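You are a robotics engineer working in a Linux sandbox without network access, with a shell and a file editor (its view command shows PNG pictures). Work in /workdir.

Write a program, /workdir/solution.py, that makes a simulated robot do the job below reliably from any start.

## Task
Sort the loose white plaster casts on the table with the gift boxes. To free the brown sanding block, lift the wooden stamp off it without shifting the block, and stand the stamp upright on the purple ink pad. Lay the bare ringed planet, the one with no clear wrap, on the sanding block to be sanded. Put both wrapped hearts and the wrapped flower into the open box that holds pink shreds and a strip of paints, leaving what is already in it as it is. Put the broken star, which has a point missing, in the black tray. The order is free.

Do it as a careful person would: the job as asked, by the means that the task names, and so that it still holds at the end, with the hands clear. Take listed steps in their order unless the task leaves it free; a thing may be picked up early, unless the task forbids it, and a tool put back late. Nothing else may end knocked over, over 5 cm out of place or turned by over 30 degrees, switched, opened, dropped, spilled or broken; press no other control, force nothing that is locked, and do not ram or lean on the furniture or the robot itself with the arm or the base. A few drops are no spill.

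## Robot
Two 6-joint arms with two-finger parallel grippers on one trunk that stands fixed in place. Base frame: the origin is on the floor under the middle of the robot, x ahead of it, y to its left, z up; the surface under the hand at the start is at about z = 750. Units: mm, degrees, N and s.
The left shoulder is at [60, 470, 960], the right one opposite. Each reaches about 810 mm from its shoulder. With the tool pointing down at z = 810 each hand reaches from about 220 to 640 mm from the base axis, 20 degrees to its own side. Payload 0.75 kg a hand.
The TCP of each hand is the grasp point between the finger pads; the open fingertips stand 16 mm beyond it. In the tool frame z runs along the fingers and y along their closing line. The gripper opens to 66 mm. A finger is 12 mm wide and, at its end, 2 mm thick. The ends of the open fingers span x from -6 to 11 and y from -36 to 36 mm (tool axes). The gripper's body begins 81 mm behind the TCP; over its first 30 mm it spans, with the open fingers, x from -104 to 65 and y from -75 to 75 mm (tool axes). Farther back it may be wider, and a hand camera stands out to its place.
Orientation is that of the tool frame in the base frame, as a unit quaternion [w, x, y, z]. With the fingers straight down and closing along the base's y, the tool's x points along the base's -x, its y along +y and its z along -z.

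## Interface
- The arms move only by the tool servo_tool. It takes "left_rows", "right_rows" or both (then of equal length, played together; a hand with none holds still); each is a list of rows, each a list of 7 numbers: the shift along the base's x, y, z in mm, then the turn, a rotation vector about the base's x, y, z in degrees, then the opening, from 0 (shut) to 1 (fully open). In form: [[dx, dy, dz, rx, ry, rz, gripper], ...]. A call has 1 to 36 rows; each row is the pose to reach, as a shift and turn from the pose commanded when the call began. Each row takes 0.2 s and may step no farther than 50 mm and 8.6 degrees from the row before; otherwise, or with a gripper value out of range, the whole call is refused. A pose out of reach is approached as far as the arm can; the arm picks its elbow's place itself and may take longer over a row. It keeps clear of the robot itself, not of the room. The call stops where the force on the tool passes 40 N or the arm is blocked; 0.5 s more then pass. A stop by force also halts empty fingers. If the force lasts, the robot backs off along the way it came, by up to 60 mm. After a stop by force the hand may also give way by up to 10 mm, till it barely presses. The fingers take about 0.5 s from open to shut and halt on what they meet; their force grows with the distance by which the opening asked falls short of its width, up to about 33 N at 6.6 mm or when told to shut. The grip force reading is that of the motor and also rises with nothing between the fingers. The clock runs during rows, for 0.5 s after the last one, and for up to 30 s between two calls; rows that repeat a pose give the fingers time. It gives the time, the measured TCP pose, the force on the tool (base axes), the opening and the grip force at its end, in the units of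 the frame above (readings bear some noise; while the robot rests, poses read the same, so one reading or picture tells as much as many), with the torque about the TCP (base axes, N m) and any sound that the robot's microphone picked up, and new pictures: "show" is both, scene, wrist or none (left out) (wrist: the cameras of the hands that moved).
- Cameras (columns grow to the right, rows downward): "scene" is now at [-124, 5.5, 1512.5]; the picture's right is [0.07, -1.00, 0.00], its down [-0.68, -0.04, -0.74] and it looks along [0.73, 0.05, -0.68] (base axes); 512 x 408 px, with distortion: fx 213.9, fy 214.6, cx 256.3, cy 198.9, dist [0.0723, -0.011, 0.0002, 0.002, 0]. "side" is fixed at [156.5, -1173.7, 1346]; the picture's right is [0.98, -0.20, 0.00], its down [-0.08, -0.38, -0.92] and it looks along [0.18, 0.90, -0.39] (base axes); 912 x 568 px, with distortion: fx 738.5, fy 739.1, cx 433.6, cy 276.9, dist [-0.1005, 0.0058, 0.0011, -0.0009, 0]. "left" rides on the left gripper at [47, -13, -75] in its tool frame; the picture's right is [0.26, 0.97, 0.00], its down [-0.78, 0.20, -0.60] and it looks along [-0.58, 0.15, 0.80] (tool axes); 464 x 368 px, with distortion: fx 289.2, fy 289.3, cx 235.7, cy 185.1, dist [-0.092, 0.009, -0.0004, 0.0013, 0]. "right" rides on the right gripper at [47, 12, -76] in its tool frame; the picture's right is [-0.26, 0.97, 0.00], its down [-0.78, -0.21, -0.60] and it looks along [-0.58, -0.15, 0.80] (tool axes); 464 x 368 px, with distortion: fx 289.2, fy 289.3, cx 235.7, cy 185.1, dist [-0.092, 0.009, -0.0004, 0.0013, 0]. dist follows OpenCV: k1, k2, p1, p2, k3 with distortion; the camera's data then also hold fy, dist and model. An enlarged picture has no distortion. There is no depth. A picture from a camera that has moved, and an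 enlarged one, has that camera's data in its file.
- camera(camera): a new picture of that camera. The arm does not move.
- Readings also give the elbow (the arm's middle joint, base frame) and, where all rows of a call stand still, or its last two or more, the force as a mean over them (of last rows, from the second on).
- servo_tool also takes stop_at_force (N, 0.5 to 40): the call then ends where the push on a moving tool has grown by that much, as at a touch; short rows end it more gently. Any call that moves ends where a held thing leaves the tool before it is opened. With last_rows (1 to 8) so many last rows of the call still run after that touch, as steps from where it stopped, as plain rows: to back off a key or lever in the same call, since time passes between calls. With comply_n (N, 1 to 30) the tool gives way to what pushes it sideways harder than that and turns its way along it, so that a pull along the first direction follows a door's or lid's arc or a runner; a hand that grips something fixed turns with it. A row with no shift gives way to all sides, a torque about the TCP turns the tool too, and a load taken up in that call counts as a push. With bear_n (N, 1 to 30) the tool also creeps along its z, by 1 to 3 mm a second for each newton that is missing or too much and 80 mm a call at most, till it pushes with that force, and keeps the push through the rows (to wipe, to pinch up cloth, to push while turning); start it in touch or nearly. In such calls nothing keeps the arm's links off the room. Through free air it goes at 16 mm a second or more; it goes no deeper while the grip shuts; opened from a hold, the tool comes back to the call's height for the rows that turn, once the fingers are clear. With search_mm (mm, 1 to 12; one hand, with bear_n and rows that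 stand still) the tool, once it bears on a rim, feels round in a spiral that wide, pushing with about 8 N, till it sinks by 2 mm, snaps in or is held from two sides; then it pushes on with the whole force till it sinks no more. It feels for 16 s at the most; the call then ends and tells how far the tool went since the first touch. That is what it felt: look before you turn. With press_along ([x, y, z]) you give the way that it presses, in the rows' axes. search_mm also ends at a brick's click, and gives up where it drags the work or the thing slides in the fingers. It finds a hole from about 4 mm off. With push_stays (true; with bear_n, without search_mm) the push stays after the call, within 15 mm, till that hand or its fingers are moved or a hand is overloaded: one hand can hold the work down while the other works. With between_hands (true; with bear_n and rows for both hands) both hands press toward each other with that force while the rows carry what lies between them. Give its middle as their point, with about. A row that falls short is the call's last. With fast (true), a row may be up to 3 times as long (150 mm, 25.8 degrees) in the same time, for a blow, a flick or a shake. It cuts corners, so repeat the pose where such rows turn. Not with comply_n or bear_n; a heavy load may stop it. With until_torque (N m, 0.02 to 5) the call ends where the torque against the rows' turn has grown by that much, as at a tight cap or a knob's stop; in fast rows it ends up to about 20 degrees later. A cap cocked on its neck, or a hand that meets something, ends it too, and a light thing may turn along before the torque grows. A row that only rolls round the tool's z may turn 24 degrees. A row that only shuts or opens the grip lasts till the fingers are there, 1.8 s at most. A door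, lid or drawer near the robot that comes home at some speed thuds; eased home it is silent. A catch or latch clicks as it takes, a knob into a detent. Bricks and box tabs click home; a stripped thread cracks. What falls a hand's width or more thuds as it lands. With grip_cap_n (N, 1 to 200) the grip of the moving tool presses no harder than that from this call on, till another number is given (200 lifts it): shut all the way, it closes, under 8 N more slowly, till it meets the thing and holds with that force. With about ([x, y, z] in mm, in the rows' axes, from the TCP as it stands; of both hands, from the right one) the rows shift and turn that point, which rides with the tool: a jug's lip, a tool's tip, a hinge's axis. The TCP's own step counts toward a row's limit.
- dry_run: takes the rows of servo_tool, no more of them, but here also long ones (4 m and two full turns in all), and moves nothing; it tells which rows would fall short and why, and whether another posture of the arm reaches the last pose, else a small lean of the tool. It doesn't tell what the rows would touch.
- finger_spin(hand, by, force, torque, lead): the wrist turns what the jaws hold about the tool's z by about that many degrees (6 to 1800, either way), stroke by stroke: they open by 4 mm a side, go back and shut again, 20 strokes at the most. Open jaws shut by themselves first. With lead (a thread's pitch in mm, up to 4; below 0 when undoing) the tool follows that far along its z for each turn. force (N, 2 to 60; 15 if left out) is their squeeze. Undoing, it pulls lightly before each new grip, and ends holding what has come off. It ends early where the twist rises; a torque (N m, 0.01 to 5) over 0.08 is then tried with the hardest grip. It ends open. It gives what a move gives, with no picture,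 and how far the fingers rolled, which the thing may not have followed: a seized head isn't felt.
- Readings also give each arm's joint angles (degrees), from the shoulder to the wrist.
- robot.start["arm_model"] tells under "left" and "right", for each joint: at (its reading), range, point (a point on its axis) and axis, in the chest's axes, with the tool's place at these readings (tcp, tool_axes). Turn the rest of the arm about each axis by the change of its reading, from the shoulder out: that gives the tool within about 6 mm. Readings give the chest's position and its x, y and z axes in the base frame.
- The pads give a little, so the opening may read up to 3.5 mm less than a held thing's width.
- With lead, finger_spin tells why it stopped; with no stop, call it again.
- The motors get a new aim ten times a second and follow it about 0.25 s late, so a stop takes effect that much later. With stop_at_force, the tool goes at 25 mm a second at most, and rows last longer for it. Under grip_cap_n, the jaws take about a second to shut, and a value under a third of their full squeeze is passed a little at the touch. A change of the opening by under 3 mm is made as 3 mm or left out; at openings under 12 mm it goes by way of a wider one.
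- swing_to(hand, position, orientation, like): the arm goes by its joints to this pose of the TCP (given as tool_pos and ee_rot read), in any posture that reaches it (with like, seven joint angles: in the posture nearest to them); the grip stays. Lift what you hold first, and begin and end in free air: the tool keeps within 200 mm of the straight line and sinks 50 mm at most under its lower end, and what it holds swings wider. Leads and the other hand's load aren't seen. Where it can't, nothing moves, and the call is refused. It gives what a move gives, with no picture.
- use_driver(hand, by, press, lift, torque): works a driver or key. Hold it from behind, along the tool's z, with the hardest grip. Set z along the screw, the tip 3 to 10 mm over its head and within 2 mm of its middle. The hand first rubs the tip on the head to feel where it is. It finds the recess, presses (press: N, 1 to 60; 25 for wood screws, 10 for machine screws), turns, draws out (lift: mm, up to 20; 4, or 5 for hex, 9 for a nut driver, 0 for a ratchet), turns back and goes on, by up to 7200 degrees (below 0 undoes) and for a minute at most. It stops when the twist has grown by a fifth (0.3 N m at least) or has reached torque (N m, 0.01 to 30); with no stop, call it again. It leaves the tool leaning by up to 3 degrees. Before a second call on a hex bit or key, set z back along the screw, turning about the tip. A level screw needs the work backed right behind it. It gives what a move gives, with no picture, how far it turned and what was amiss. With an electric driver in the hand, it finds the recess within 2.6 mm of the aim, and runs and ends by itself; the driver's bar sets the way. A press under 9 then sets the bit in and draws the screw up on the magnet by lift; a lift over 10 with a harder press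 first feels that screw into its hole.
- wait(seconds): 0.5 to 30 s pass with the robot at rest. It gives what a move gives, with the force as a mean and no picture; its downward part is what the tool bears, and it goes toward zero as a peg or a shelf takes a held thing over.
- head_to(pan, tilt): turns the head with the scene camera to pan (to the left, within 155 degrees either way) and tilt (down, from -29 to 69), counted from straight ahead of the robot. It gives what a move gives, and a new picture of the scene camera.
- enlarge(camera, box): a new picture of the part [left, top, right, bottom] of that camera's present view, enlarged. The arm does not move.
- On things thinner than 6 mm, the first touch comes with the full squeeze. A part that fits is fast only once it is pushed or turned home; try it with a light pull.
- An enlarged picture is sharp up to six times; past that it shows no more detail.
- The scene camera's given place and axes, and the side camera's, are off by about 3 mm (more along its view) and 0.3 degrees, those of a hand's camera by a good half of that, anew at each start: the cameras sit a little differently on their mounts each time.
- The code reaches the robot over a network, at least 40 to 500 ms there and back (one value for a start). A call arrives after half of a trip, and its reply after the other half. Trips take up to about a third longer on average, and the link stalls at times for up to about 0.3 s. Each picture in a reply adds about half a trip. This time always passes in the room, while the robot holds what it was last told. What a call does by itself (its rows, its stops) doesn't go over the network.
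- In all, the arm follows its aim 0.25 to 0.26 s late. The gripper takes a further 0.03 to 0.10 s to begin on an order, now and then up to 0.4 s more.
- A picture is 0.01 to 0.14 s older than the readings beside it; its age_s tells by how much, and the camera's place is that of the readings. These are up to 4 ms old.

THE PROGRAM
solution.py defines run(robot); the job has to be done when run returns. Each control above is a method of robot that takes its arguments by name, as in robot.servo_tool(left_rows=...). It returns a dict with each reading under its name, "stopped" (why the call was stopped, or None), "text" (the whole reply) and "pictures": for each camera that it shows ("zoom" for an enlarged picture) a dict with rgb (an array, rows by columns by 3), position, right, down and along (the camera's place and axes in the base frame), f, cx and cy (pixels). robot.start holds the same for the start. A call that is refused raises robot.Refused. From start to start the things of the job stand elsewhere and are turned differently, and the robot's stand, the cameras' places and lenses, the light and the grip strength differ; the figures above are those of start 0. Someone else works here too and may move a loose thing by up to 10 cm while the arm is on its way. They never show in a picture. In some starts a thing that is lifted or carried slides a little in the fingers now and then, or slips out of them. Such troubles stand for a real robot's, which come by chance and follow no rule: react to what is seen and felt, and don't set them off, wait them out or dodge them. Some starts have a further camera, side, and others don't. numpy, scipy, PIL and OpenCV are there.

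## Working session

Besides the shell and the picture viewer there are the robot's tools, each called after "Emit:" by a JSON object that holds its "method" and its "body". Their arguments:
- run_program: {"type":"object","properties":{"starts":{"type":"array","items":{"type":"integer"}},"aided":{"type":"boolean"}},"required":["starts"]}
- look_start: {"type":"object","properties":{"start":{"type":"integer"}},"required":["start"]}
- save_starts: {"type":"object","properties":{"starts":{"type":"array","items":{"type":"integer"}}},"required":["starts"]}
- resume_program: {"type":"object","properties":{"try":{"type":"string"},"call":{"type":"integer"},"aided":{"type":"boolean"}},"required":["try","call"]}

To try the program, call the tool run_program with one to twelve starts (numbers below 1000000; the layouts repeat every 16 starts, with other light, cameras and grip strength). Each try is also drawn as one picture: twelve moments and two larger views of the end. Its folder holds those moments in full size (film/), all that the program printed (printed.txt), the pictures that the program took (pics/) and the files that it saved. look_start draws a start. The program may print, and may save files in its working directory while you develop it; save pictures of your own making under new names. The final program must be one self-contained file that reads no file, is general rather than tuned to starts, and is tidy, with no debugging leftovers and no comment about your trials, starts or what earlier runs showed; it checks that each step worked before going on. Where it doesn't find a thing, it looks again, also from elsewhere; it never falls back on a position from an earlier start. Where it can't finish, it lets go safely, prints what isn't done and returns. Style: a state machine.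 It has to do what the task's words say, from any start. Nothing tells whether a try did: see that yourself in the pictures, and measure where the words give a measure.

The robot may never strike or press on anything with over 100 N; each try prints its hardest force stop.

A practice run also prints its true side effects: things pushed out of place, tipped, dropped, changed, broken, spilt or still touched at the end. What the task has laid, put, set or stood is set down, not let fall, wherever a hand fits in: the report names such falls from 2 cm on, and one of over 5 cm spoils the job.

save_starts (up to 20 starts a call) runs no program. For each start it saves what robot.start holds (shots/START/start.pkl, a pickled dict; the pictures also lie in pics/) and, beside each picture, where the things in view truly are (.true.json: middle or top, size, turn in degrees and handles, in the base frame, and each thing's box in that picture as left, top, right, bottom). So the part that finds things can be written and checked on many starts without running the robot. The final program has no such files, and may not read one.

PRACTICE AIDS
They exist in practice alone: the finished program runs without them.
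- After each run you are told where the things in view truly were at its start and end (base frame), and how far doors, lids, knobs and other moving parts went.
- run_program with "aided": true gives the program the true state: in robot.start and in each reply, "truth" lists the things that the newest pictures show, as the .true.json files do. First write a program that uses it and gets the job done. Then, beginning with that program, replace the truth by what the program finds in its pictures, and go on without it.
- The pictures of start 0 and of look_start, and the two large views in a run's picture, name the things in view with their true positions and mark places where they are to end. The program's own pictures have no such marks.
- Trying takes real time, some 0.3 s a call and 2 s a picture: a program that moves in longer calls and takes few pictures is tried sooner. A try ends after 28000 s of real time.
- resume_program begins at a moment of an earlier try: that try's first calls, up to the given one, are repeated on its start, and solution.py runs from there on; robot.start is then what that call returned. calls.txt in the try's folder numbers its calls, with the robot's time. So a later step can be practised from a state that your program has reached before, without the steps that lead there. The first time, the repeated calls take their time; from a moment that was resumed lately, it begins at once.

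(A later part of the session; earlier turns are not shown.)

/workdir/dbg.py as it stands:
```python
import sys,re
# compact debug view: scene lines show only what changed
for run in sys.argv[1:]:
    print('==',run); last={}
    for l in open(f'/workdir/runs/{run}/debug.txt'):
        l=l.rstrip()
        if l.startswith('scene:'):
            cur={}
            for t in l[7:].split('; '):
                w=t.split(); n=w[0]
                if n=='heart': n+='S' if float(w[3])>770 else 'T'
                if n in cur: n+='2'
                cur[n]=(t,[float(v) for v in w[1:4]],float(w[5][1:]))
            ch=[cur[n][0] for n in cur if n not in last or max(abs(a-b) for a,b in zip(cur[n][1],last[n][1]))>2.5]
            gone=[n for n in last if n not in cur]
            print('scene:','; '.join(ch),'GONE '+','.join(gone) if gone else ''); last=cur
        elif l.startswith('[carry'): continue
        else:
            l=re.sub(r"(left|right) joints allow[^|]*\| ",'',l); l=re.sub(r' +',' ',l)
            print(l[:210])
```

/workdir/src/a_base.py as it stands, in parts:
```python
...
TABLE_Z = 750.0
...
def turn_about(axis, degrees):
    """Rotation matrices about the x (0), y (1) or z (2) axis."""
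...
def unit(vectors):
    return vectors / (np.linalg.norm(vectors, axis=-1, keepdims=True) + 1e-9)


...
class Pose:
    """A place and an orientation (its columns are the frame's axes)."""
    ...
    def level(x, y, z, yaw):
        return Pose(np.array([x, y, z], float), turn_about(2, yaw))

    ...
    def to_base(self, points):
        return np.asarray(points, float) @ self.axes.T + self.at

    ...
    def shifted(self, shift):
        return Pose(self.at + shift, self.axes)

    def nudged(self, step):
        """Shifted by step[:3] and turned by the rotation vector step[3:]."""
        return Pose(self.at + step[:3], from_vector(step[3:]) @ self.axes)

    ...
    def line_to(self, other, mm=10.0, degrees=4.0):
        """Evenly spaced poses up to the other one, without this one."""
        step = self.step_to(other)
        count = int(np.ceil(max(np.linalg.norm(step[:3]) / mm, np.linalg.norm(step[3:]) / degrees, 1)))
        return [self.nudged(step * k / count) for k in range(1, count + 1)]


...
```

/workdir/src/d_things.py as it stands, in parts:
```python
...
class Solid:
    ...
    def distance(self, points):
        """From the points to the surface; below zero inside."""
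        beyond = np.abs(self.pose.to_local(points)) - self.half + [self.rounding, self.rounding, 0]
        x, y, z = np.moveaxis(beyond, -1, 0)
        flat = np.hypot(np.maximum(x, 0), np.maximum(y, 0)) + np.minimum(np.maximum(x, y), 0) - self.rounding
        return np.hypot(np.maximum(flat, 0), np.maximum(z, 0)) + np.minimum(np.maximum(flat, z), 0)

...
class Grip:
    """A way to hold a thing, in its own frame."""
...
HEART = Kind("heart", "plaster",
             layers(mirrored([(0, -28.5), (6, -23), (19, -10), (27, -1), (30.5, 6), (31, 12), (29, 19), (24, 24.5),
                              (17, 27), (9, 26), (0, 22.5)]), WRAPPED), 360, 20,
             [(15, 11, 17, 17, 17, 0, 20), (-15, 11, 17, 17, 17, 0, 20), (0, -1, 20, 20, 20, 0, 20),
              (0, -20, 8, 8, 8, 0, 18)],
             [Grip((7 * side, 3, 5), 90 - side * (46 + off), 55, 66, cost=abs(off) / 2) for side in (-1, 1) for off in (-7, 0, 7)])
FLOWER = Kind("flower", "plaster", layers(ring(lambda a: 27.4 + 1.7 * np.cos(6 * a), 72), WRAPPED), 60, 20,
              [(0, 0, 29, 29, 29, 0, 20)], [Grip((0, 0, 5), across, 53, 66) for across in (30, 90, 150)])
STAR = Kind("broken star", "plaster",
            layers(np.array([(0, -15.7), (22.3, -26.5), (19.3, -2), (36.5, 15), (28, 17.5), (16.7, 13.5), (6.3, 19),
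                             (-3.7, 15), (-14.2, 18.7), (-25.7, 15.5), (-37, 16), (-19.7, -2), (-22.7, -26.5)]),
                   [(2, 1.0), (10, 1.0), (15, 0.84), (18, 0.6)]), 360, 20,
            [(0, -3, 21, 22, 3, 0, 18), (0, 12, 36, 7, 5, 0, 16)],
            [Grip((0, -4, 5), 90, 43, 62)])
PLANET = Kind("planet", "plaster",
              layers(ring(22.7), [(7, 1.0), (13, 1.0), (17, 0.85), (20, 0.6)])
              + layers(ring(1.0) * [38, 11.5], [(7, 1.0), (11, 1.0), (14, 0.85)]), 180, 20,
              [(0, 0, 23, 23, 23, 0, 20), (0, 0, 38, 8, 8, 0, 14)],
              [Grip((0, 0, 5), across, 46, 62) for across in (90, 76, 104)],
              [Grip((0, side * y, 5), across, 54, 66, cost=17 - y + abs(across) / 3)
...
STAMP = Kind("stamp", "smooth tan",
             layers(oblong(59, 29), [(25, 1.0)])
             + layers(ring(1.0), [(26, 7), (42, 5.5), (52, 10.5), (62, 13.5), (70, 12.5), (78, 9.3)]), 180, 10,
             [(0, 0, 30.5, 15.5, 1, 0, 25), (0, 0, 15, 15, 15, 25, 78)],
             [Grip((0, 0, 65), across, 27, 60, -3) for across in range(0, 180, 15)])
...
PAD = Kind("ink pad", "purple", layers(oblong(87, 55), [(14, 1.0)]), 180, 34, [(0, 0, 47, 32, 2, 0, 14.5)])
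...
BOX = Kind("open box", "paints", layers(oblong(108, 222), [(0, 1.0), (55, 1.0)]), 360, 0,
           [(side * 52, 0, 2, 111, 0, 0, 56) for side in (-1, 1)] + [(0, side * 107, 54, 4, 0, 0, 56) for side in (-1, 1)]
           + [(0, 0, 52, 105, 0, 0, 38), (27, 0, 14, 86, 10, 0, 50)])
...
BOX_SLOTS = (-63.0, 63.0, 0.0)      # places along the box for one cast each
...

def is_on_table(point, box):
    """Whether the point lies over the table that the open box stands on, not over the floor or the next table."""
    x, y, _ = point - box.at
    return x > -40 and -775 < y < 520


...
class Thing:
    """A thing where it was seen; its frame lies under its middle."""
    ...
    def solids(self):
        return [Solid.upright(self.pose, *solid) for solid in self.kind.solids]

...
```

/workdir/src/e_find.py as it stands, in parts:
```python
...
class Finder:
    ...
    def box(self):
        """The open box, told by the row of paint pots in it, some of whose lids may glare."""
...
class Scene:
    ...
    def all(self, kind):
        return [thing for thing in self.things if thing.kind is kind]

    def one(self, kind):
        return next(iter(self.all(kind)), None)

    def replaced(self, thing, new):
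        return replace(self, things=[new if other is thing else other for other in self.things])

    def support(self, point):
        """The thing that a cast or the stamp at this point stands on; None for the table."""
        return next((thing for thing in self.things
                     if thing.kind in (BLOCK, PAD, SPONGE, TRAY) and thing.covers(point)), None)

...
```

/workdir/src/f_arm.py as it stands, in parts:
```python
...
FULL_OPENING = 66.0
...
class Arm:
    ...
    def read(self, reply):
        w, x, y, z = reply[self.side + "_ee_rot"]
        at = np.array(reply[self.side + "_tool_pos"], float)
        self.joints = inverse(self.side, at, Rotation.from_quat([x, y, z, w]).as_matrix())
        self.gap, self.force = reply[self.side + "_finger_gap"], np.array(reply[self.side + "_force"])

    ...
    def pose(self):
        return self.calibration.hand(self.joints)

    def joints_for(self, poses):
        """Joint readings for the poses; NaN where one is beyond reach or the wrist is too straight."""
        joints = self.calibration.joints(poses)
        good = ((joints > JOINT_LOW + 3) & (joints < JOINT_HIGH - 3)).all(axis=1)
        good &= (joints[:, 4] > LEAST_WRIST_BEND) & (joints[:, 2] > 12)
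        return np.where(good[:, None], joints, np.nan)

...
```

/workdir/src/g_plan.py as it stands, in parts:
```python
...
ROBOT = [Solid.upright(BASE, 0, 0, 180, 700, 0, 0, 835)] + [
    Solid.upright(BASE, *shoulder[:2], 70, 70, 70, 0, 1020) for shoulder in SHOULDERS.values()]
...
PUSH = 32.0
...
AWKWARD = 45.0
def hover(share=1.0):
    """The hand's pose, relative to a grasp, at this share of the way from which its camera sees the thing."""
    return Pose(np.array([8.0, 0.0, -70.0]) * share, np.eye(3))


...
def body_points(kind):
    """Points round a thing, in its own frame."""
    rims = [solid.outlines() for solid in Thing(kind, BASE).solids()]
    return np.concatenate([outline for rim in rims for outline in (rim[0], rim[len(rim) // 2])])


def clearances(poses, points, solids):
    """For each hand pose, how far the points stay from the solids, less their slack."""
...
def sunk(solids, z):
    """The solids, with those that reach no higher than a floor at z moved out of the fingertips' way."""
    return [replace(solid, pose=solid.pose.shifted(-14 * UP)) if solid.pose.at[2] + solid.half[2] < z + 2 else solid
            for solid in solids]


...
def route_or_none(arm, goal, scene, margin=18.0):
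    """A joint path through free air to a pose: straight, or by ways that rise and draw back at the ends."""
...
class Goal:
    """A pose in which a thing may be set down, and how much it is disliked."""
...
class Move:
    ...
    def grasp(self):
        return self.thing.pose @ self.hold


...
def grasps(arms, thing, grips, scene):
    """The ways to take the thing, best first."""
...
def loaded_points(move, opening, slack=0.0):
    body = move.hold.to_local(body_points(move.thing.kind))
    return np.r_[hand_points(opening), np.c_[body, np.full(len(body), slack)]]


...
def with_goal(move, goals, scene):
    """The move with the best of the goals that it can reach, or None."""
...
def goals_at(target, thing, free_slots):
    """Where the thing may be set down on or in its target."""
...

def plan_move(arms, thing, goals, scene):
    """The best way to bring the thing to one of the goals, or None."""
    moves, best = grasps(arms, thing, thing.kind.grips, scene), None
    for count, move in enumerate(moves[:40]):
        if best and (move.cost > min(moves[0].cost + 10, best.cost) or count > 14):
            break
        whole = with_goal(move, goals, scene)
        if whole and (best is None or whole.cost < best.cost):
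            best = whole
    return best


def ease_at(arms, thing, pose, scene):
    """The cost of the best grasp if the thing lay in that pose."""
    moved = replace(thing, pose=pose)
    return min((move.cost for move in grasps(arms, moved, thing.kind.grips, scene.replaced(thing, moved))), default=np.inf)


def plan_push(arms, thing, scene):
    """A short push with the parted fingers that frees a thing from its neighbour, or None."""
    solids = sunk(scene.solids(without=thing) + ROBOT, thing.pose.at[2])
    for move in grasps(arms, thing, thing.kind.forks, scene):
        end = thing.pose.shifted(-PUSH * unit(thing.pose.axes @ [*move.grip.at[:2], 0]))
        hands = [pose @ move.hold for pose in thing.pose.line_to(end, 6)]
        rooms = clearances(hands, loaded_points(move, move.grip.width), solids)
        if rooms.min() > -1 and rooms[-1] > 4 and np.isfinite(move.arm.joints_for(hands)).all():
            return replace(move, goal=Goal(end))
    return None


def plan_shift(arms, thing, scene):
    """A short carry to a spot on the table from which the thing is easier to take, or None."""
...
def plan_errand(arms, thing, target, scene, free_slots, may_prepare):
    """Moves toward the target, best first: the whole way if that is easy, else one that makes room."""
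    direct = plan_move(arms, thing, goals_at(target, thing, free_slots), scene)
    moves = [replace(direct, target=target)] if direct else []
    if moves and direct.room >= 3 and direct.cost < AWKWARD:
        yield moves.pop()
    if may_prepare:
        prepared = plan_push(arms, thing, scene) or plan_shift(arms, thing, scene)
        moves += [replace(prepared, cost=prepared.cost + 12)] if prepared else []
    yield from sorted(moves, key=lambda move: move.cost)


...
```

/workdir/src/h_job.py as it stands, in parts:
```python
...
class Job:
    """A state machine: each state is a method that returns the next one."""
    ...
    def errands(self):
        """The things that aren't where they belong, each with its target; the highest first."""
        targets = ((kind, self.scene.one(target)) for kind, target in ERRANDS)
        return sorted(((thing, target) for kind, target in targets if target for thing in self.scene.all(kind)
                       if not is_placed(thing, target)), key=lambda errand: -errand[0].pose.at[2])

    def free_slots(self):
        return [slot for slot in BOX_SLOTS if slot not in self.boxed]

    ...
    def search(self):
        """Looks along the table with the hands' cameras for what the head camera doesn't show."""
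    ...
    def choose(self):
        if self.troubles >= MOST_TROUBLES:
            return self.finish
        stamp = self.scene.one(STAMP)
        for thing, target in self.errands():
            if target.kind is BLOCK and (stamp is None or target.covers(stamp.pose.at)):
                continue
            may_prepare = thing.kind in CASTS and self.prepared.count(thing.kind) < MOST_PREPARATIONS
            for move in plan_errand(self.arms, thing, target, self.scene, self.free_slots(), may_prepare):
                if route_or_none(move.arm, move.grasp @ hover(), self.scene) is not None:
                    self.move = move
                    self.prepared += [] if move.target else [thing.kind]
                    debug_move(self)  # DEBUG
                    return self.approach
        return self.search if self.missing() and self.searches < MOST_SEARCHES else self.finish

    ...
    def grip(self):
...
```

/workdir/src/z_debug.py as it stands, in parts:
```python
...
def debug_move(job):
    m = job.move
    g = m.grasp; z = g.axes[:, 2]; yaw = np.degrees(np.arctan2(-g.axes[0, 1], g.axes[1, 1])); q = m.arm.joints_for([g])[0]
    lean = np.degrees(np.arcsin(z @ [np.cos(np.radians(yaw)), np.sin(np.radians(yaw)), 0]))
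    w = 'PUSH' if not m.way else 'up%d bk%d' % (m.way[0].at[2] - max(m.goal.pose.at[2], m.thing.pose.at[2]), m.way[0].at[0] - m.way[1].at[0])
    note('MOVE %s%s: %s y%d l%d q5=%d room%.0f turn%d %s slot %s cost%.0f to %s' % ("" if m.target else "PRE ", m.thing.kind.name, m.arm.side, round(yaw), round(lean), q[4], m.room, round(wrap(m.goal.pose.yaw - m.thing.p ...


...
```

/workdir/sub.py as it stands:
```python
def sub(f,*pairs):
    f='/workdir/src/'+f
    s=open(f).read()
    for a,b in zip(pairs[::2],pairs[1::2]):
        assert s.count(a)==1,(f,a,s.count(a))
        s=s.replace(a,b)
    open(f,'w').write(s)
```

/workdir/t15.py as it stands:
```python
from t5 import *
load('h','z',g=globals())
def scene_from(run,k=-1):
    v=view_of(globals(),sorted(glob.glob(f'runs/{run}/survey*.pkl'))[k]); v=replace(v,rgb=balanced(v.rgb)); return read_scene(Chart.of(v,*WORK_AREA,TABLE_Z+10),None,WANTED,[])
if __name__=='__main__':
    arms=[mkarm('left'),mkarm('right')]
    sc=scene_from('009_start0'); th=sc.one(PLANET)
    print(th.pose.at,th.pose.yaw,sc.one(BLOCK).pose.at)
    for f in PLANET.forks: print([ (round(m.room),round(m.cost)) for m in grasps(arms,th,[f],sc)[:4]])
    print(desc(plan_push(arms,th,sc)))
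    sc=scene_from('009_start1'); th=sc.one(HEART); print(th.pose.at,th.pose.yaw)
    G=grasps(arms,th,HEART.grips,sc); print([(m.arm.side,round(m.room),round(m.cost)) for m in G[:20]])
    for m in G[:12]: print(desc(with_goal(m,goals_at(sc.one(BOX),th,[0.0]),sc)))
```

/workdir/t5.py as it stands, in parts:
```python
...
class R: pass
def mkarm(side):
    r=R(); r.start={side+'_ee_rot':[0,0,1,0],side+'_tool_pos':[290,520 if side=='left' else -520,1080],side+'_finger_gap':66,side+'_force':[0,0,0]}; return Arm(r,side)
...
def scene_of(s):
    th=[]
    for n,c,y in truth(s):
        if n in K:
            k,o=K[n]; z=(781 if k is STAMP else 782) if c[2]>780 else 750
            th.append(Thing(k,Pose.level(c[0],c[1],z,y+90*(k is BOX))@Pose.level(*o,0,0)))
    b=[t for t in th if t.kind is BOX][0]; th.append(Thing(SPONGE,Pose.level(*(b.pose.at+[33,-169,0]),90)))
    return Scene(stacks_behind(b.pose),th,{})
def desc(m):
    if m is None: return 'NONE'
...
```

```bash
cd /workdir && cat > t39.py <<'E'
# offline: one cast displaced by up to 100 mm; is the job still plannable?
from t15 import *
seed=int(sys.argv[1]); rng=np.random.default_rng(seed); debug_move=lambda j:None
def on_table(p,box):
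    x,y,_=p-box.pose.at
    return x>-17+max(y-300,0)**2/250 and -735<y<430
def play(sc,only):
    r=R(); r.start={}
    for side,y in (('left',520),('right',-520)): r.start.update({side+'_ee_rot':[0,0,1,0],side+'_tool_pos':[290,y,1080],side+'_finger_gap':66,side+'_force':[0,0,0]})
    job=Job(r); job.scene=sc; job.searches=9; o=[]
    full=job.errands
    job.errands=lambda:[e for e in full() if e[0].kind is only]
    while job.choose()==job.approach:
        m=job.move; o.append('%s%s %s'%('' if m.target else 'PRE ',m.thing.kind.name[-5:],desc(m)))
        if m.goal.slot is not None: job.boxed[m.goal.slot]=m.thing.kind; job.scene.things.remove(m.thing)
        else: job.scene=job.scene.replaced(m.thing,replace(m.thing,pose=m.goal.pose))
    return job,o
for n in range(int(sys.argv[2])):
    s=int(rng.integers(16)); sc=scene_of(s); box=sc.one(BOX)
    kind=[HEART,FLOWER,STAR,PLANET][n%4]
    # the state in which the job comes to this cast
    H=sorted(sc.all(HEART),key=lambda t:t.pose.at[1]); sc.things.remove(H[0])
    pad=sc.one(PAD); sc=sc.replaced(sc.one(STAMP),Thing(STAMP,Pose.level(*pad.pose.at[:2],764.5,0)))
    th=sc.one(kind)
    for _ in range(200):
        a=rng.uniform(0,2*np.pi); d=rng.uniform(30,100)
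        new=replace(th,pose=th.pose.nudged([d*np.cos(a),d*np.sin(a),0,0,0,rng.normal(0,10)]))
        pts=new.pose.to_base(body_points(kind))
        gap=min(so.distance(pts).min() for so in sc.solids(without=th))
        if on_table(new.pose.at,box) and gap>4 and sc.support(new.pose.at) is None: break
    else: continue
    sc=sc.replaced(th,new); t0=time.time()
    job,o=play(sc,kind)
    left=[t.kind.name for t,_ in job.errands()]
    if left and kind in (HEART,FLOWER):
        other=sc.one(FLOWER if kind is HEART else HEART)
        j2,o2=play(sc,other.kind)
        if not j2.errands(): job,o=play(j2.scene,kind); left=[t.kind.name for t,_ in job.errands()]; o=['(other first)']+o
    print(s,kind.name[-5:],(new.pose.at-box.pose.at)[:2].round(),'boxx',box.pose.at[0],'yaw %d gap %d'%(new.pose.yaw,gap),'%.0fs'%(time.time()-t0),'LEFT' if left else 'ok',' | '.join(o),flush=True)
E
export OMP_NUM_THREADS=1 OPENBLAS_NUM_THREADS=1; (timeout 540 python3 t39.py 1 80 > /tmp/d1.txt 2>&1 &); timeout 540 python3 t39.py 2 80 > /tmp/d2.txt 2>&1; sleep 5; cat /tmp/d1.txt /tmp/d2.txt | wc -l;  cat /tmp/d1.txt /tmp/d2.txt | grep -E "LEFT|room-|room0|room1 |Error" | cut -c1-230
```

```text
160
7 heart [ -1. 160.] boxx 382.0 yaw -100 gap 14 1s ok heart l y-62 l24 q5=16 room1 t40 up34 bk12 q4=-54>24,38 g-63.0 cost57
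11  star [  50. -559.] boxx 332.0 yaw 89 gap 21 1s ok  star r y89 l16 q5=35 room1 t70 up34 bk0 q4=28>8,66 gNone cost21
13 heart [ 65. 157.] boxx 382.0 yaw -106 gap 5 8s LEFT (other first)
3 lanet [  23. -472.] boxx 382.0 yaw 1 gap 7 3s LEFT PRE lanet r y-88 l0 q5=35 room10 t0 PUSH q4=0>0,35 gNone cost12 | PRE lanet r y-88 l-16 q5=36 room9 t0 PUSH q4=27>26,38 gNone cost13 | PRE lanet r y-88 l0 q5=35 room10 t0 PUSH q
5 lanet [ 114. -388.] boxx 282.0 yaw 20 gap 9 1s LEFT 
14 heart [ 40. 170.] boxx 282.0 yaw 109 gap 23 10s LEFT (other first)
12 lanet [  17. -511.] boxx 282.0 yaw 14 gap 4 2s ok lanet r y29 l-20 q5=51 room-0 t100 up16 bk0 q4=-2>-25,50 gNone cost24
3 heart [ 34. 236.] boxx 382.0 yaw -161 gap 10 5s ok PRE heart l y160 l-4 q5=36 room-0 t0 up16 bk0 q4=1>2,38 gNone cost44 | heart l y153 l-4 q5=37 room13 t60 up24 bk24 q4=1>4,59 g63.0 cost25
13 lanet [ 113. -387.] boxx 382.0 yaw 7 gap 9 1s LEFT 
12 heart [ 60. 183.] boxx 282.0 yaw -21 gap 7 8s LEFT (other first)
12  star [   9. -492.] boxx 282.0 yaw 155 gap 21 1s ok  star r y155 l12 q5=37 room1 t0 up34 bk0 q4=13>8,54 gNone cost19
13 heart [ 55. 210.] boxx 382.0 yaw -88 gap 10 2s ok heart l y-49 l32 q5=24 room-1 t0 up16 bk12 q4=-80>-95,9 g63.0 cost91
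15 lanet [ 114. -394.] boxx 382.0 yaw -8 gap 8 1s LEFT 
12 heart [ 63. 166.] boxx 282.0 yaw -13 gap 5 7s LEFT (other first)
2 lanet [   5. -465.] boxx 332.0 yaw -12 gap 5 3s LEFT PRE lanet r y77 l-4 q5=36 room9 t0 PUSH q4=-4>-4,39 gNone cost13 | PRE lanet r y77 l12 q5=26 room10 t0 PUSH q4=18>21,24 gNone cost14 | PRE lanet r y77 l-4 q5=36 room9 t0 PUSH 
7 heart [-10. 167.] boxx 382.0 yaw -83 gap 11 1s ok heart l y-31 l20 q5=9 room-1 t10 up24 bk0 q4=9>18,43 g-63.0 cost59
10 lower [ 68. 411.] boxx 382.0 yaw -76 gap 5 1s ok lower l y-136 l-40 q5=26 room-0 t-30 up16 bk0 q4=117>72,39 g63.0 cost91
12 lower [ 59. 225.] boxx 282.0 yaw 6 gap 8 4s ok PRE lower l y-53 l40 q5=35 room0 t-30 up16 bk0 q4=-121>-68,43 gNone cost60 | lower l y-143 l-4 q5=21 room12 t-10 up24 bk24 q4=9>5,41 g63.0 cost21
```

```bash
cd /workdir && cp -r src src_018 && python3 - <<'E'
from sub import sub
sub('g_plan.py','''def plan_push(arms, thing, scene):
    """A short push with the parted fingers that frees a thing from its neighbour, or None."""
    solids = sunk(scene.solids(without=thing) + ROBOT, thing.pose.at[2])
    for move in grasps(arms, thing, thing.kind.forks, scene):
        end = thing.pose.shifted(-PUSH * unit(thing.pose.axes @ [*move.grip.at[:2], 0]))
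        hands = [pose @ move.hold for pose in thing.pose.line_to(end, 6)]
        rooms = clearances(hands, loaded_points(move, move.grip.width), solids)
        if rooms.min() > -1 and rooms[-1] > 4 and np.isfinite(move.arm.joints_for(hands)).all():
            return replace(move, goal=Goal(end))
    return None
''','''def straddles(kind):
    """Forks that take a thing between the fingers just behind its middle, in each direction in which it fits."""
    outline, forks = np.concatenate(kind.slices), []
    for across in range(0, 360, 15):
        axes = turn_about(2, across)
        low, high = np.percentile(outline @ axes[:, 0], (0, 100))
        if high - low < FULL_OPENING - 3:
            forks.append(Grip(tuple(axes @ [(low + high) / 2, 10, 5]), across, high - low - 8, FULL_OPENING,
                              cost=30 + max(high - low - 56, 0)))
    return forks


def plan_push(arms, thing, scene):
    """A short push with the parted fingers that draws a thing out of a tight place, or None."""
    solids, pushes = sunk(scene.solids(without=thing) + ROBOT, thing.pose.at[2]), {}
    for move in grasps(arms, thing, thing.kind.forks + straddles(thing.kind), scene):
        end = thing.pose.shifted(-PUSH * unit(thing.pose.axes @ [*move.grip.at[:2], 0]))
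        key = tuple(end.at.round())
        if key in pushes or not is_on_table(end.at, scene.one(BOX).pose, 35):
            continue
        hands = [pose @ move.hold for pose in thing.pose.line_to(end, 6)]
        rooms = clearances(hands, loaded_points(move, move.grip.width), solids)
        if rooms.min() > -1 and rooms[-1] > 4 and np.isfinite(move.arm.joints_for(hands)).all():
            pushes[key] = replace(move, goal=Goal(end, min(ease_at(arms, thing, end, scene), 2 * AWKWARD)))
    return min(pushes.values(), key=lambda move: move.cost + 2 * move.goal.cost, default=None)
''','''        prepared = plan_push(arms, thing, scene) or plan_shift(arms, thing, scene)
        moves += [replace(prepared, cost=prepared.cost + 12)] if prepared else []
''','''        prepared = filter(None, (plan_push(arms, thing, scene), plan_shift(arms, thing, scene)))
        moves += [replace(move, cost=move.cost + 12) for move in prepared]
''')
sub('d_things.py','''def is_on_table(point, box):
    """Whether the point lies over the table that the open box stands on, not over the floor or the next table."""
    x, y, _ = point - box.at
    return x > -40 and -775 < y < 520
''','''def is_on_table(point, box, margin=0.0):
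    """Whether the point lies that far inside the edge of the table that the open box stands on."""
    x, y, _ = point - box.at
    return x > margin - 40 and margin - 775 < y < 520 - 4 * margin
''')
E
export OMP_NUM_THREADS=1 OPENBLAS_NUM_THREADS=1; (timeout 560 python3 t39.py 1 80 > /tmp/d1.txt 2>&1 &); timeout 560 python3 t39.py 2 80 > /tmp/d2.txt 2>&1; sleep 5; cat /tmp/d1.txt /tmp/d2.txt | wc -l;  cat /tmp/d1.txt /tmp/d2.txt | grep -E "LEFT|room-|room0|room1 |Error|PUSH" | sed 's/q4=[^ ]* //g; s/gNone //g' | cut -c1-230
```

```text
160
7 heart [ -1. 160.] boxx 382.0 yaw -100 gap 14 2s ok heart l y-62 l24 q5=16 room1 t40 up34 bk12 g-63.0 cost57
11  star [  50. -559.] boxx 332.0 yaw 89 gap 21 1s ok  star r y89 l16 q5=35 room1 t70 up34 bk0 cost21
13 heart [ 65. 157.] boxx 382.0 yaw -106 gap 5 7s ok PRE heart l y148 l-40 q5=22 room0 t0 PUSH cost75 | PRE heart l y133 l-24 q5=15 room2 t0 PUSH cost62 | heart l y-61 l20 q5=21 room6 t40 up48 bk12 g-63.0 cost35
3 lanet [  23. -472.] boxx 382.0 yaw 1 gap 7 7s LEFT PRE lanet r y-88 l0 q5=35 room10 t0 PUSH cost12 | PRE lanet r y-88 l-16 q5=36 room9 t0 PUSH cost13 | PRE lanet r y-88 l0 q5=35 room10 t0 PUSH cost12 | PRE lanet r y-88 l-16 q5=3
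5 lanet [ 114. -388.] boxx 282.0 yaw 20 gap 9 1s LEFT 
14 heart [ 40. 170.] boxx 282.0 yaw 109 gap 23 7s ok PRE heart l y-55 l36 q5=32 room9 t0 PUSH cost50 | heart l y-116 l-12 q5=23 room3 t-70 up24 bk40 g-63.0 cost37
12 lanet [  17. -511.] boxx 282.0 yaw 14 gap 4 2s ok lanet r y29 l-20 q5=51 room-0 t100 up16 bk0 cost24
3 heart [ 34. 236.] boxx 382.0 yaw -161 gap 10 6s ok PRE heart l y160 l-4 q5=36 room-0 t0 up16 bk0 cost44 | heart l y153 l-4 q5=37 room13 t60 up24 bk24 g63.0 cost25
13 lanet [ 113. -387.] boxx 382.0 yaw 7 gap 9 2s LEFT 
12 heart [ 60. 183.] boxx 282.0 yaw -21 gap 7 9s LEFT (other first)
12  star [   9. -492.] boxx 282.0 yaw 155 gap 21 1s ok  star r y155 l12 q5=37 room1 t0 up34 bk0 cost19
13 heart [ 45. 195.] boxx 382.0 yaw -88 gap 12 10s ok PRE heart l y137 l-36 q5=25 room3 t0 PUSH cost57 | PRE heart l y137 l-40 q5=26 room4 t0 PUSH cost56 | heart l y138 l-20 q5=13 room9 t0 up24 bk24 g63.0 cost45
5 lanet [   1. -433.] boxx 282.0 yaw 8 gap 6 3s ok PRE lanet r y-88 l-20 q5=24 room7 t0 PUSH cost23 | lanet r y-172 l8 q5=34 room9 t-120 up16 bk0 cost7
13 heart [ 55. 210.] boxx 382.0 yaw -88 gap 10 3s ok heart l y-49 l32 q5=24 room-1 t0 up16 bk12 g63.0 cost91
15 lanet [ 114. -394.] boxx 382.0 yaw -8 gap 8 1s LEFT 
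12 heart [ 63. 166.] boxx 282.0 yaw -13 gap 5 8s LEFT (other first)
2 lanet [   5. -465.] boxx 332.0 yaw -12 gap 5 7s LEFT PRE lanet r y77 l-4 q5=36 room9 t0 PUSH cost13 | PRE lanet r y77 l12 q5=26 room10 t0 PUSH cost14 | PRE lanet r y77 l-4 q5=36 room9 t0 PUSH cost13 | PRE lanet r y77 l12 q5=26 r
7 heart [-10. 167.] boxx 382.0 yaw -83 gap 11 2s ok heart l y-31 l20 q5=9 room-1 t10 up24 bk0 g-63.0 cost59
10 lower [ 68. 411.] boxx 382.0 yaw -76 gap 5 1s ok lower l y-136 l-40 q5=26 room-0 t-30 up16 bk0 g63.0 cost91
3 lanet [  -1. -435.] boxx 382.0 yaw -3 gap 8 2s ok PRE lanet r y86 l20 q5=33 room9 t0 PUSH cost14 | lanet r y-18 l4 q5=27 room5 t-20 up16 bk0 cost10
9 lanet [  -3. -435.] boxx 432.0 yaw -11 gap 9 2s LEFT 
15 lanet [   2. -431.] boxx 382.0 yaw -6 gap 4 2s ok PRE lanet r y-103 l-16 q5=27 room9 t0 PUSH cost17 | lanet r y-7 l4 q5=33 room9 t-30 up16 bk0 cost5
12 lower [ 59. 225.] boxx 282.0 yaw 6 gap 8 5s ok PRE lower l y-53 l40 q5=35 room0 t-30 up16 bk0 cost60 | lower l y-143 l-4 q5=21 room12 t-10 up24 bk24 g63.0 cost21
```

```bash
cd /workdir && python3 - <<'E'
from sub import sub
sub('g_plan.py','is_on_table(end.at, scene.one(BOX).pose, 35)','is_on_table(end.at, scene.one(BOX).pose, 27)')
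E
cat build.py; cat src/b_kin.py; export OMP_NUM_THREADS=1 OPENBLAS_NUM_THREADS=1; (python3 t19.py 0 1 2 3 4 5 6 7 > /tmp/d1.txt 2>&1 &); python3 t19.py 8 9 10 11 12 13 14 15 > /tmp/d2.txt; sleep 8; cat /tmp/d1.txt /tmp/d2.txt | sed 's/q4=[^ ]* //g; s/gNone //g'
```

```text
import glob,sys,re
final='final' in sys.argv
parts=[open(f).read().rstrip('\n') for f in sorted(glob.glob('/workdir/src/*.py')) if not (final and 'z_debug' in f)]
text='\n\n\n'.join(parts)+'\n'
if final: text=''.join(l for l in text.splitlines(True) if '# DEBUG' not in l)
open('/workdir/solution.py','w').write(text)
compile(text,'solution.py','exec'); print(len(text.splitlines()),'lines')
# --------------------------------------------------------------------------
# Arm kinematics: waist, shoulder, elbow, forearm roll, wrist pitch, hand spin
# --------------------------------------------------------------------------

UPPER_ARM, ELBOW_BEND, FOREARM, WRIST_TO_TCP = 305.85, 11.22, 300.0, 200.0
SHOULDERS = {"left": np.array([60.0, 470.0, 960.0]), "right": np.array([60.0, -470.0, 960.0])}
JOINT_LOW = np.array([-175.0, -104.0, 2.0, -175.0, -105.0, -175.0])
JOINT_HIGH = np.array([175.0, 70.0, 178.0, 175.0, 126.0, 175.0])
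WRIST_TO_TOOL = turn_about(1, 90.0)


def chain(side, joints):
    """Elbow, wrist, TCP and tool axes for an array of joint angles."""
    q = np.asarray(joints, float)
    waist = turn_about(2, q[..., 0])
    elbow = SHOULDERS[side] + (waist @ turn_about(1, q[..., 1] + ELBOW_BEND))[..., 2] * UPPER_ARM
    forearm = waist @ turn_about(1, q[..., 1] + q[..., 2] - 90.0)
    wrist = elbow + forearm[..., 0] * FOREARM
    axes = forearm @ turn_about(0, q[..., 3]) @ turn_about(1, q[..., 4]) @ turn_about(0, q[..., 5]) @ WRIST_TO_TOOL
    return elbow, wrist, wrist + axes[..., 2] * WRIST_TO_TCP, axes


def forward(side, joints):
    return Pose(*chain(side, joints)[2:])


def inverse(side, at, axes):
    """Joint angles (elbow up, wrist bent down) for arrays of poses; NaN beyond reach."""
    wrist = at - axes[..., 2] * WRIST_TO_TCP - SHOULDERS[side]
    waist = np.degrees(np.arctan2(wrist[..., 1], wrist[..., 0]))
    out, height = np.hypot(wrist[..., 0], wrist[..., 1]), wrist[..., 2]
    span = np.hypot(out, height)
    cosine = (UPPER_ARM ** 2 + span ** 2 - FOREARM ** 2) / (2 * UPPER_ARM * span)
    rise = np.arctan2(height, out) + np.arccos(np.where(np.abs(cosine) < 1, cosine, np.nan))
    slope = np.degrees(np.arctan2(height - UPPER_ARM * np.sin(rise), out - UPPER_ARM * np.cos(rise)))
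    shoulder = 90.0 - np.degrees(rise) - ELBOW_BEND
    rest = np.swapaxes(turn_about(2, waist) @ turn_about(1, -slope), -1, -2) @ axes @ WRIST_TO_TOOL.T
    return np.stack([waist, shoulder, 90.0 - slope - shoulder,
                     np.degrees(np.arctan2(rest[..., 1, 0], -rest[..., 2, 0])),
                     np.degrees(np.arccos(np.clip(rest[..., 0, 0], -1, 1))),
                     np.degrees(np.arctan2(rest[..., 0, 1], rest[..., 0, 2]))], axis=-1)


def hand_axes(yaw, lean=0.0):
    """Tool axes: fingers down, leaned about their closing line, then turned.

    At yaw 0 the fingers close along y and a positive lean tips the hand toward the robot.
    """
    return turn_about(2, yaw) @ turn_about(1, 180.0 - lean)


0 13s LEFT [] 
   heart l y-145 l-12 q5=64 room9 t-10 up34 bk40 g63.0 cost30
   PRE lanet r y-84 l-16 q5=33 room4 t0 PUSH cost21
   lower l y43 l36 q5=27 room23 t-50 up24 bk24 g-63.0 cost38
   heart l y146 l-8 q5=19 room9 t-30 up24 bk40 g0.0 cost44
1 11s LEFT [] 
   heart r y45 l24 q5=23 room7 t-80 up34 bk24 g-63.0 cost41
   PRE lanet r y-92 l-20 q5=35 room5 t0 PUSH cost20
   heart l y-39 l20 q5=11 room5 t30 up24 bk0 g0.0 cost31
2 20s LEFT [] 
   heart l y-142 l-16 q5=76 room10 t-10 up34 bk40 g63.0 cost32
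   PRE lanet r y86 l20 q5=26 room8 t0 PUSH cost22
   PRE heart l y-43 l32 q5=23 room10 t0 up16 bk0 cost33
3 10s LEFT [] 
   heart r y41 l24 q5=19 room10 t-20 up34 bk40 g63.0 cost40
   PRE lanet r y-94 l-20 q5=36 room4 t0 PUSH cost23
4 14s LEFT [] 
   heart r y-141 l-16 q5=36 room10 t-80 up24 bk12 g-63.0 cost40
   PRE lanet r y-89 l-20 q5=36 room6 t0 PUSH cost19
5 23s LEFT [] 
   heart r y-140 l-16 q5=29 room10 t-10 up34 bk40 g63.0 cost36
   PRE lanet r y83 l20 q5=23 room6 t0 PUSH cost21
   PRE heart l y-53 l36 q5=24 room14 t-30 up16 bk0 cost47
6 19s LEFT [] 
   heart l y-143 l-16 q5=72 room10 t-10 up34 bk40 g63.0 cost31
   PRE lanet r y-93 l-20 q5=22 room5 t0 PUSH cost22
   PRE lower l y86 l36 q5=40 room8 t0 up16 bk0 cost28
   lower l y-154 l-4 q5=18 room10 t-30 up24 bk24 g-63.0 cost29
   heart l y-124 l16 q5=31 room4 t-20 up24 bk40 g0.0 cost40
7 20s LEFT [] 
   heart r y-139 l-20 q5=29 room10 t-80 up24 bk12 g-63.0 cost41
   PRE lanet r y91 l20 q5=37 room5 t0 PUSH cost22
   PRE heart l y-48 l40 q5=21 room25 t0 up16 bk0 cost30
8 12s LEFT [] 
   heart r y42 l24 q5=34 room8 t0 up24 bk12 g-63.0 cost41
   PRE lanet r y90 l20 q5=41 room5 t0 PUSH cost20
9 20s LEFT [] 
   heart r y52 l24 q5=29 room8 t0 up34 bk24 g-63.0 cost41
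   PRE lanet r y-92 l-20 q5=41 room5 t0 PUSH cost20
   PRE heart l y137 l-24 q5=13 room9 t-30 up16 bk0 cost32
10 11s LEFT [] 
   heart l y-142 l-16 q5=83 room10 t-10 up34 bk40 g63.0 cost36
   PRE lanet r y86 l20 q5=32 room4 t0 PUSH cost21
   heart l y51 l24 q5=28 room14 t-30 up24 bk24 g0.0 cost32
11 13s LEFT [] 
   heart r y-132 l-24 q5=24 room10 t-70 up34 bk24 g-63.0 cost40
   PRE lanet r y86 l20 q5=28 room4 t0 PUSH cost24
12 30s LEFT [] 
   PRE heart r y-140 l-24 q5=25 room10 t0 PUSH cost47
   PRE lanet r y-89 l-20 q5=24 room6 t0 PUSH cost21
   PRE heart l y119 l-32 q5=24 room17 t0 up16 bk0 cost30
13 21s LEFT [] 
   heart l y-142 l-16 q5=82 room10 t-10 up34 bk40 g63.0 cost35
   PRE lanet r y83 l20 q5=31 room6 t0 PUSH cost20
   PRE heart l y132 l-36 q5=24 room19 t0 up16 bk0 cost26
14 16s LEFT [] 
   heart l y-143 l-16 q5=63 room10 t-10 up34 bk40 g63.0 cost30
   PRE lanet r y-93 l-16 q5=24 room4 t0 PUSH cost22
   lower l y-108 l-28 q5=29 room8 t-80 up24 bk12 g-63.0 cost29
15 18s LEFT [] 
   heart l y-139 l-16 q5=84 room10 t-20 up34 bk40 g63.0 cost39
   PRE lanet r y-89 l-20 q5=35 room5 t0 PUSH cost23
   PRE heart l y132 l-36 q5=24 room21 t0 up16 bk0 cost25
```

```bash
cd /workdir && python3 - <<'E'
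from sub import sub
sub('g_plan.py','cost=30 + max(high - low - 56, 0)))','cost=AWKWARD + max(high - low - 56, 0)))',
'''    solids, pushes = sunk(scene.solids(without=thing) + ROBOT, thing.pose.at[2]), {}
''','''    if scene.support(thing.pose.at):
        return None
    solids, pushes = sunk(scene.solids(without=thing) + ROBOT, TABLE_Z), {}
''')
E
export OMP_NUM_THREADS=1 OPENBLAS_NUM_THREADS=1; for s in 0 1 2 3; do SEED=$s ALL=1 python3 t19.py 12 | head -3 | sed 's/gNone //g'; done; python3 dbg.py 017_start12 | grep -v " cal " | head -14 | cut -c1-200
```

```text
12 25s LEFT [] 
   stamp r y59 l4 q5=44 room10 t-90 up16 bk0 q4=1>-4,53 cost5
   heart r y-138 l-12 q5=40 room3 t-70 up70 bk24 q4=-5>-11,79 g-63.0 cost47
12 27s LEFT [] 
   stamp r y59 l8 q5=39 room11 t-80 up16 bk0 q4=3>-10,51 cost6
   heart r y-136 l-12 q5=39 room3 t-70 up24 bk12 q4=-5>-12,78 g-63.0 cost45
12 22s LEFT [] 
   heart r y-138 l-16 q5=34 room9 t-70 up34 bk24 q4=-8>-15,81 g-63.0 cost39
   stamp r y58 l8 q5=39 room12 t-80 up16 bk0 q4=3>-10,51 cost5
12 22s LEFT [] 
   heart r y-138 l-16 q5=34 room8 t-70 up34 bk24 q4=-9>-15,81 g-63.0 cost41
   stamp r y-46 l12 q5=51 room11 t80 up16 bk0 q4=-15>-7,38 cost6
== 017_start12
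scene: box 278 126 750 y2 s0.88; block 309 -221 750 y90 s0.85; pad 306 -128 750 y0 s0.78; sponge 309 -42 750 y90 s0.79; tray 424 -370 750 y90 s0.94; stamp 308 -218 781 y-92 s0.59; flower 278 381 750 y
[choose call 36 t 71]
MOVE heart: right y-137 l-20 q5=27 room10 turn-70 up34 bk24 slot -63.0 cost43 to [264.7 65.4 790. ]
 look heart shift [0.5 0. ] turn -6 score 0.78 pics 6 call 40
 down miss [ 2.3 1.9 1.8 0.5 -0.5 -0. ] gap 66.0 f 7
 shut miss [ 2.2 2.7 1.2 0.3 -0.4 -0.1] gap 55.1 f 5
 carried miss [-0.4 1.3 -1.4 0.1 0.1 -0.1] gap 55.1 f 0
 look open box shift [3.4 0. ] turn 0 score 1.00 pics 6 call 45
 feel 12.5/4 11.3/5 10.3/7 8.1/8 8.0/8 7.9/10 7.9/11 touch
 set miss [ 1.4 0.7 1.9 0.3 -0.5 0. ] gap 55.1 f 11
 eased miss [ 1.2 -0.1 3.4 0.1 -0.3 0.1] gap 55.1 f -8
scene:  GONE heartS
 gains {-63.0: 0.54, 63.0: 0.0, 0.0: 0.0}
```

```bash
cd /workdir && cat > t40.py <<'E'
from t15 import *
for seed in range(4):
    rng=np.random.default_rng(seed)
    def noisy(t):
        if t.kind in (BOX,): return t
        return replace(t,pose=t.pose.nudged(np.r_[rng.normal(0,1.2,2),0,0,0,rng.normal(0,2.5)]))
    sc=scene_of(int(sys.argv[1])); sc.things=[noisy(t) for t in sc.things]
    arms=[mkarm('left'),mkarm('right')]
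    th=max(sc.all(HEART),key=lambda t:t.pose.at[2]); print(seed,th.pose.at,th.pose.yaw)
    G=grasps(arms,th,HEART.grips,sc); goals=goals_at(sc.one(BOX),th,list(BOX_SLOTS))
    for m in G[:40]:
        w=with_goal(m,goals,sc)
        if w: print('   ',G.index(m),'%.0f'%m.cost,desc(w),route_or_none(w.arm,w.grasp@hover(),sc) is not None)
    print('  n',len(G),desc(plan_move(arms,th,goals,sc)))
E
python3 t40.py 12
```

```text
0 [317.6 -40.9 782. ] -91.85874812338452
    0 4 r y-138 l-20 q5=28 room10 t-60 up34 bk24 q4=-13>-20,76 g-63.0 cost39 True
    1 6 r y-145 l-12 q5=41 room9 t-70 up34 bk40 q4=-7>-11,81 g-63.0 cost43 TrueTraceback (most recent call last):
  File "/workdir/t40.py", line 13, in <module>
    if w: print('   ',G.index(m),'%.0f'%m.cost,desc(w),route_or_none(w.arm,w.grasp@hover(),sc) is not None)
                      ~~~~~~~^^^
  File "<string>", line 19, in __eq__
  File "<string>", line 12, in __eq__
ValueError: The truth value of an array with more than one element is ambiguous. Use a.any() or a.all()
```

```bash
cd /workdir && sed -i 's/for m in G\[:40\]:/for i,m in enumerate(G[:40]):/; s/G.index(m)/i/' t40.py && python3 t40.py 12 | cut -c1-130
```

```text
0 [317.6 -40.9 782. ] -91.85874812338452
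    0 4 r y-138 l-20 q5=28 room10 t-60 up34 bk24 q4=-13>-20,76 g-63.0 cost39 True
    1 6 r y-145 l-12 q5=41 room9 t-70 up34 bk40 q4=-7>-11,81 g-63.0 cost43 True
    2 6 r y42 l24 q5=23 room8 t0 up24 bk12 q4=-19>-18,38 g-63.0 cost43 True
    3 8 l y-145 l-12 q5=82 room9 t-10 up34 bk40 q4=11>18,41 g63.0 cost33 False
    5 8 r y-145 l-24 q5=26 room10 t-60 up34 bk24 q4=-25>-23,82 g-63.0 cost44 True
    6 10 r y-131 l-24 q5=21 room9 t-70 up34 bk24 q4=-12>-24,79 g-63.0 cost45 True
    10 15 l y-138 l-12 q5=86 room3 t-20 up24 bk24 q4=11>18,40 g63.0 cost51 False
  n 14 l y-145 l-12 q5=82 room9 t-10 up34 bk40 q4=11>18,41 g63.0 cost33
1 [313.2 -43.3 782. ] -90.4369302301379
    0 3 r y-136 l-16 q5=33 room10 t-70 up34 bk24 q4=-8>-15,80 g-63.0 cost35 True
    1 6 r y44 l24 q5=23 room10 t0 up34 bk24 q4=-18>-18,38 g-63.0 cost41 True
    2 6 r y-143 l-12 q5=40 room10 t-60 up34 bk24 q4=-7>-12,77 g-63.0 cost41 True
    3 8 l y-143 l-12 q5=83 room10 t-10 up34 bk40 q4=11>18,42 g63.0 cost33 False
    4 9 r y37 l24 q5=25 room10 t20 up34 bk24 q4=-24>-9,33 g-63.0 cost43 True
    5 9 r y-129 l-20 q5=26 room8 t0 up34 bk24 q4=-7>-10,40 g-63.0 cost44 True
    6 9 r y-143 l-24 q5=25 room9 t-60 up34 bk24 q4=-25>-23,81 g-63.0 cost43 True
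    7 9 r y-136 l-28 q5=17 room9 t0 up34 bk24 q4=-30>-25,32 g-63.0 cost45 True
    11 17 l y-136 l-8 q5=83 room1 t-20 up70 bk40 q4=7>12,40 g63.0 cost54 False
  n 12 l y-143 l-12 q5=83 room10 t-10 up34 bk40 q4=11>18,42 g63.0 cost33
2 [315.3 -40.1 782. ] -84.85824295414407
    0 6 r y-131 l-24 q5=21 room10 t-70 up34 bk24 q4=-12>-24,79 g-63.0 cost44 True
    1 7 r y-138 l-16 q5=34 room9 t-70 up34 bk24 q4=-8>-15,81 g-63.0 cost39 True
    4 11 r y42 l24 q5=24 room7 t0 up34 bk24 q4=-19>-18,38 g-63.0 cost47 True
    5 12 r y-138 l-28 q5=18 room9 t10 up34 bk24 q4=-31>-19,28 g-63.0 cost48 True
    6 14 l y-138 l-12 q5=85 room4 t-20 up24 bk24 q4=11>18,40 g63.0 cost43 False
  n 9 r y-138 l-16 q5=34 room9 t-70 up34 bk24 q4=-8>-15,81 g-63.0 cost39
3 [316.3 -40.4 782. ] -85.16227991475287
    0 6 r y-131 l-24 q5=21 room10 t-70 up34 bk24 q4=-13>-24,79 g-63.0 cost44 True
    1 7 r y-138 l-16 q5=34 room8 t-70 up34 bk24 q4=-9>-15,81 g-63.0 cost41 True
    4 10 r y42 l24 q5=24 room8 t0 up34 bk24 q4=-19>-18,39 g-63.0 cost47 True
    5 12 r y-138 l-28 q5=18 room10 t10 up34 bk24 q4=-31>-19,28 g-63.0 cost48 True
    6 15 l y-138 l-12 q5=85 room4 t-20 up24 bk24 q4=11>18,40 g63.0 cost46 False
  n 9 r y-138 l-16 q5=34 room8 t-70 up34 bk24 q4=-9>-15,81 g-63.0 cost41
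```

```bash
cd /workdir && python3 - <<'E'
from sub import sub
sub('g_plan.py','''def plan_move(arms, thing, goals, scene):
''','''def can_approach(move, scene):
    return route_or_none(move.arm, move.grasp @ hover(), scene) is not None


def plan_move(arms, thing, goals, scene):
''','''        if whole and (best is None or whole.cost < best.cost):
''','''        if whole and (best is None or whole.cost < best.cost) and can_approach(whole, scene):
''','''        if rooms.min() > -1 and rooms[-1] > 4 and np.isfinite(move.arm.joints_for(hands)).all():
''','''        if rooms.min() > -1 and rooms[-1] > 4 and np.isfinite(move.arm.joints_for(hands)).all() and can_approach(move, scene):
''','''    """Moves toward the target, best first: the whole way if that is easy, else one that makes room."""
''','''    """The next move toward the target, or None: the whole way if that is easy, else perhaps one that makes room."""
''','''    if moves and direct.room >= 3 and direct.cost < AWKWARD:
        yield moves.pop()
    if may_prepare:
''','''    if may_prepare and not (direct and direct.room >= 3 and direct.cost < AWKWARD):
''','''    yield from sorted(moves, key=lambda move: move.cost)
''','''    return min(moves, key=lambda move: move.cost, default=None)
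''')
sub('h_job.py','''            for move in plan_errand(self.arms, thing, target, self.scene, self.free_slots(), may_prepare):
                if route_or_none(move.arm, move.grasp @ hover(), self.scene) is not None:
                    self.move = move
                    self.prepared += [] if move.target else [thing.kind]
                    debug_move(self)  # DEBUG
                    return self.approach
''','''            self.move = plan_errand(self.arms, thing, target, self.scene, self.free_slots(), may_prepare)
            if self.move:
                self.prepared += [] if self.move.target else [thing.kind]
                debug_move(self)  # DEBUG
                return self.approach
''')
E
sed -i '/if not m.target: job.prepared.append/d' t19.py
export OMP_NUM_THREADS=1 OPENBLAS_NUM_THREADS=1; (for s in 1 2 3; do SEED=$s ALL=1 python3 t19.py 0 1 2 3 4 5 6 7; done > /tmp/d1.txt 2>&1 &); for s in 1 2 3; do SEED=$s ALL=1 python3 t19.py 8 9 10 11 12 13 14 15; done > /tmp/d2.txt; sleep 8; cat /tmp/d1.txt /tmp/d2.txt | python3 -c "
import sys,re
prev=None
for l in sys.stdin:
    l=re.sub(r'q4=\S* |gNone ','',l.rstrip())
    if not l.startswith(' '): head=l; first=True; 
    else:
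        bad=(first and 'heart' not in l) or int(re.search(r'room(-?\d+)',l).group(1))<4 or int(l.split('cost')[1])>47 or 'LEFT []' not in head
        if bad: print(head,l)
        first=False
"; cat /tmp/d1.txt /tmp/d2.txt | grep -c LEFT
```

```text
5 21s LEFT []    PRE heart l y-54 l36 q5=24 room15 t-30 up16 bk0 cost49
6 26s LEFT []    PRE heart l y-125 l16 q5=31 room2 t30 up16 bk0 cost41
6 19s LEFT []    heart l y-128 l16 q5=32 room3 t-10 up24 bk40 g0.0 cost41
7 19s LEFT []    PRE lanet r y-94 l-20 q5=34 room3 t0 PUSH cost27
2 14s LEFT []    heart l y-111 l8 q5=31 room1 t-80 up100 bk24 g0.0 cost40
4 13s LEFT []    PRE lanet r y-93 l-20 q5=35 room2 t0 PUSH cost24
5 22s LEFT []    PRE heart l y-54 l36 q5=24 room16 t-30 up16 bk0 cost49
15 20s LEFT []    PRE lanet r y-94 l-20 q5=32 room3 t0 PUSH cost27
12 22s LEFT []    PRE lanet r y-93 l-28 q5=27 room3 t0 PUSH cost25
48
```

```bash
cd /workdir && for r in runs/01[78]_*; do python3 - $r <<'E'
import sys,collections
lo=collections.defaultdict(lambda:9); ns=[]
for l in open(sys.argv[1]+'/debug.txt'):
    if l.startswith('scene:'):
        ts=[t.split() for t in l[7:].split('; ')]; ns.append(len(ts))
        for t in ts: lo[t[0]]=min(lo[t[0]],float(t[5][1:]))
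print(sys.argv[1][5:],ns,{k:v for k,v in lo.items() if v<0.62})
E
done
```

```text
017_start12 [11, 10, 10, 10, 10, 10, 10, 9, 9, 8] {'stamp': 0.59}
017_start14 [11, 10, 10, 10, 10, 10, 9, 8] {'stamp': 0.61}
017_start15 [11, 10, 10, 10, 10, 10, 9, 9, 8] {}
017_start9 [11, 10, 10, 10, 10, 10, 9, 9, 8] {'stamp': 0.57}
018_start100 [11, 10, 10, 10, 10, 10, 9, 8] {'stamp': 0.52}
018_start101 [11, 10, 10, 10, 10, 10, 9, 9, 8] {'tray': 0.57, 'stamp': 0.57}
018_start102 [11, 10, 10, 10, 10, 10, 9, 9, 9, 8] {'stamp': 0.55}
018_start103 [11, 10, 10, 10, 10, 10, 10, 9, 9, 8] {'stamp': 0.6, 'heart': 0.59}
018_start104 [11, 10, 10, 10, 10, 10, 9, 8] {'tray': 0.61, 'stamp': 0.59}
018_start105 [11, 10, 10, 10, 10, 10, 10, 9, 9, 8] {'stamp': 0.47}
018_start106 [11, 10, 10, 10, 10, 10, 10, 9, 8] {}
018_start107 [11, 11, 10, 10, 10, 10, 10, 9, 8] {'stamp': 0.56}
```

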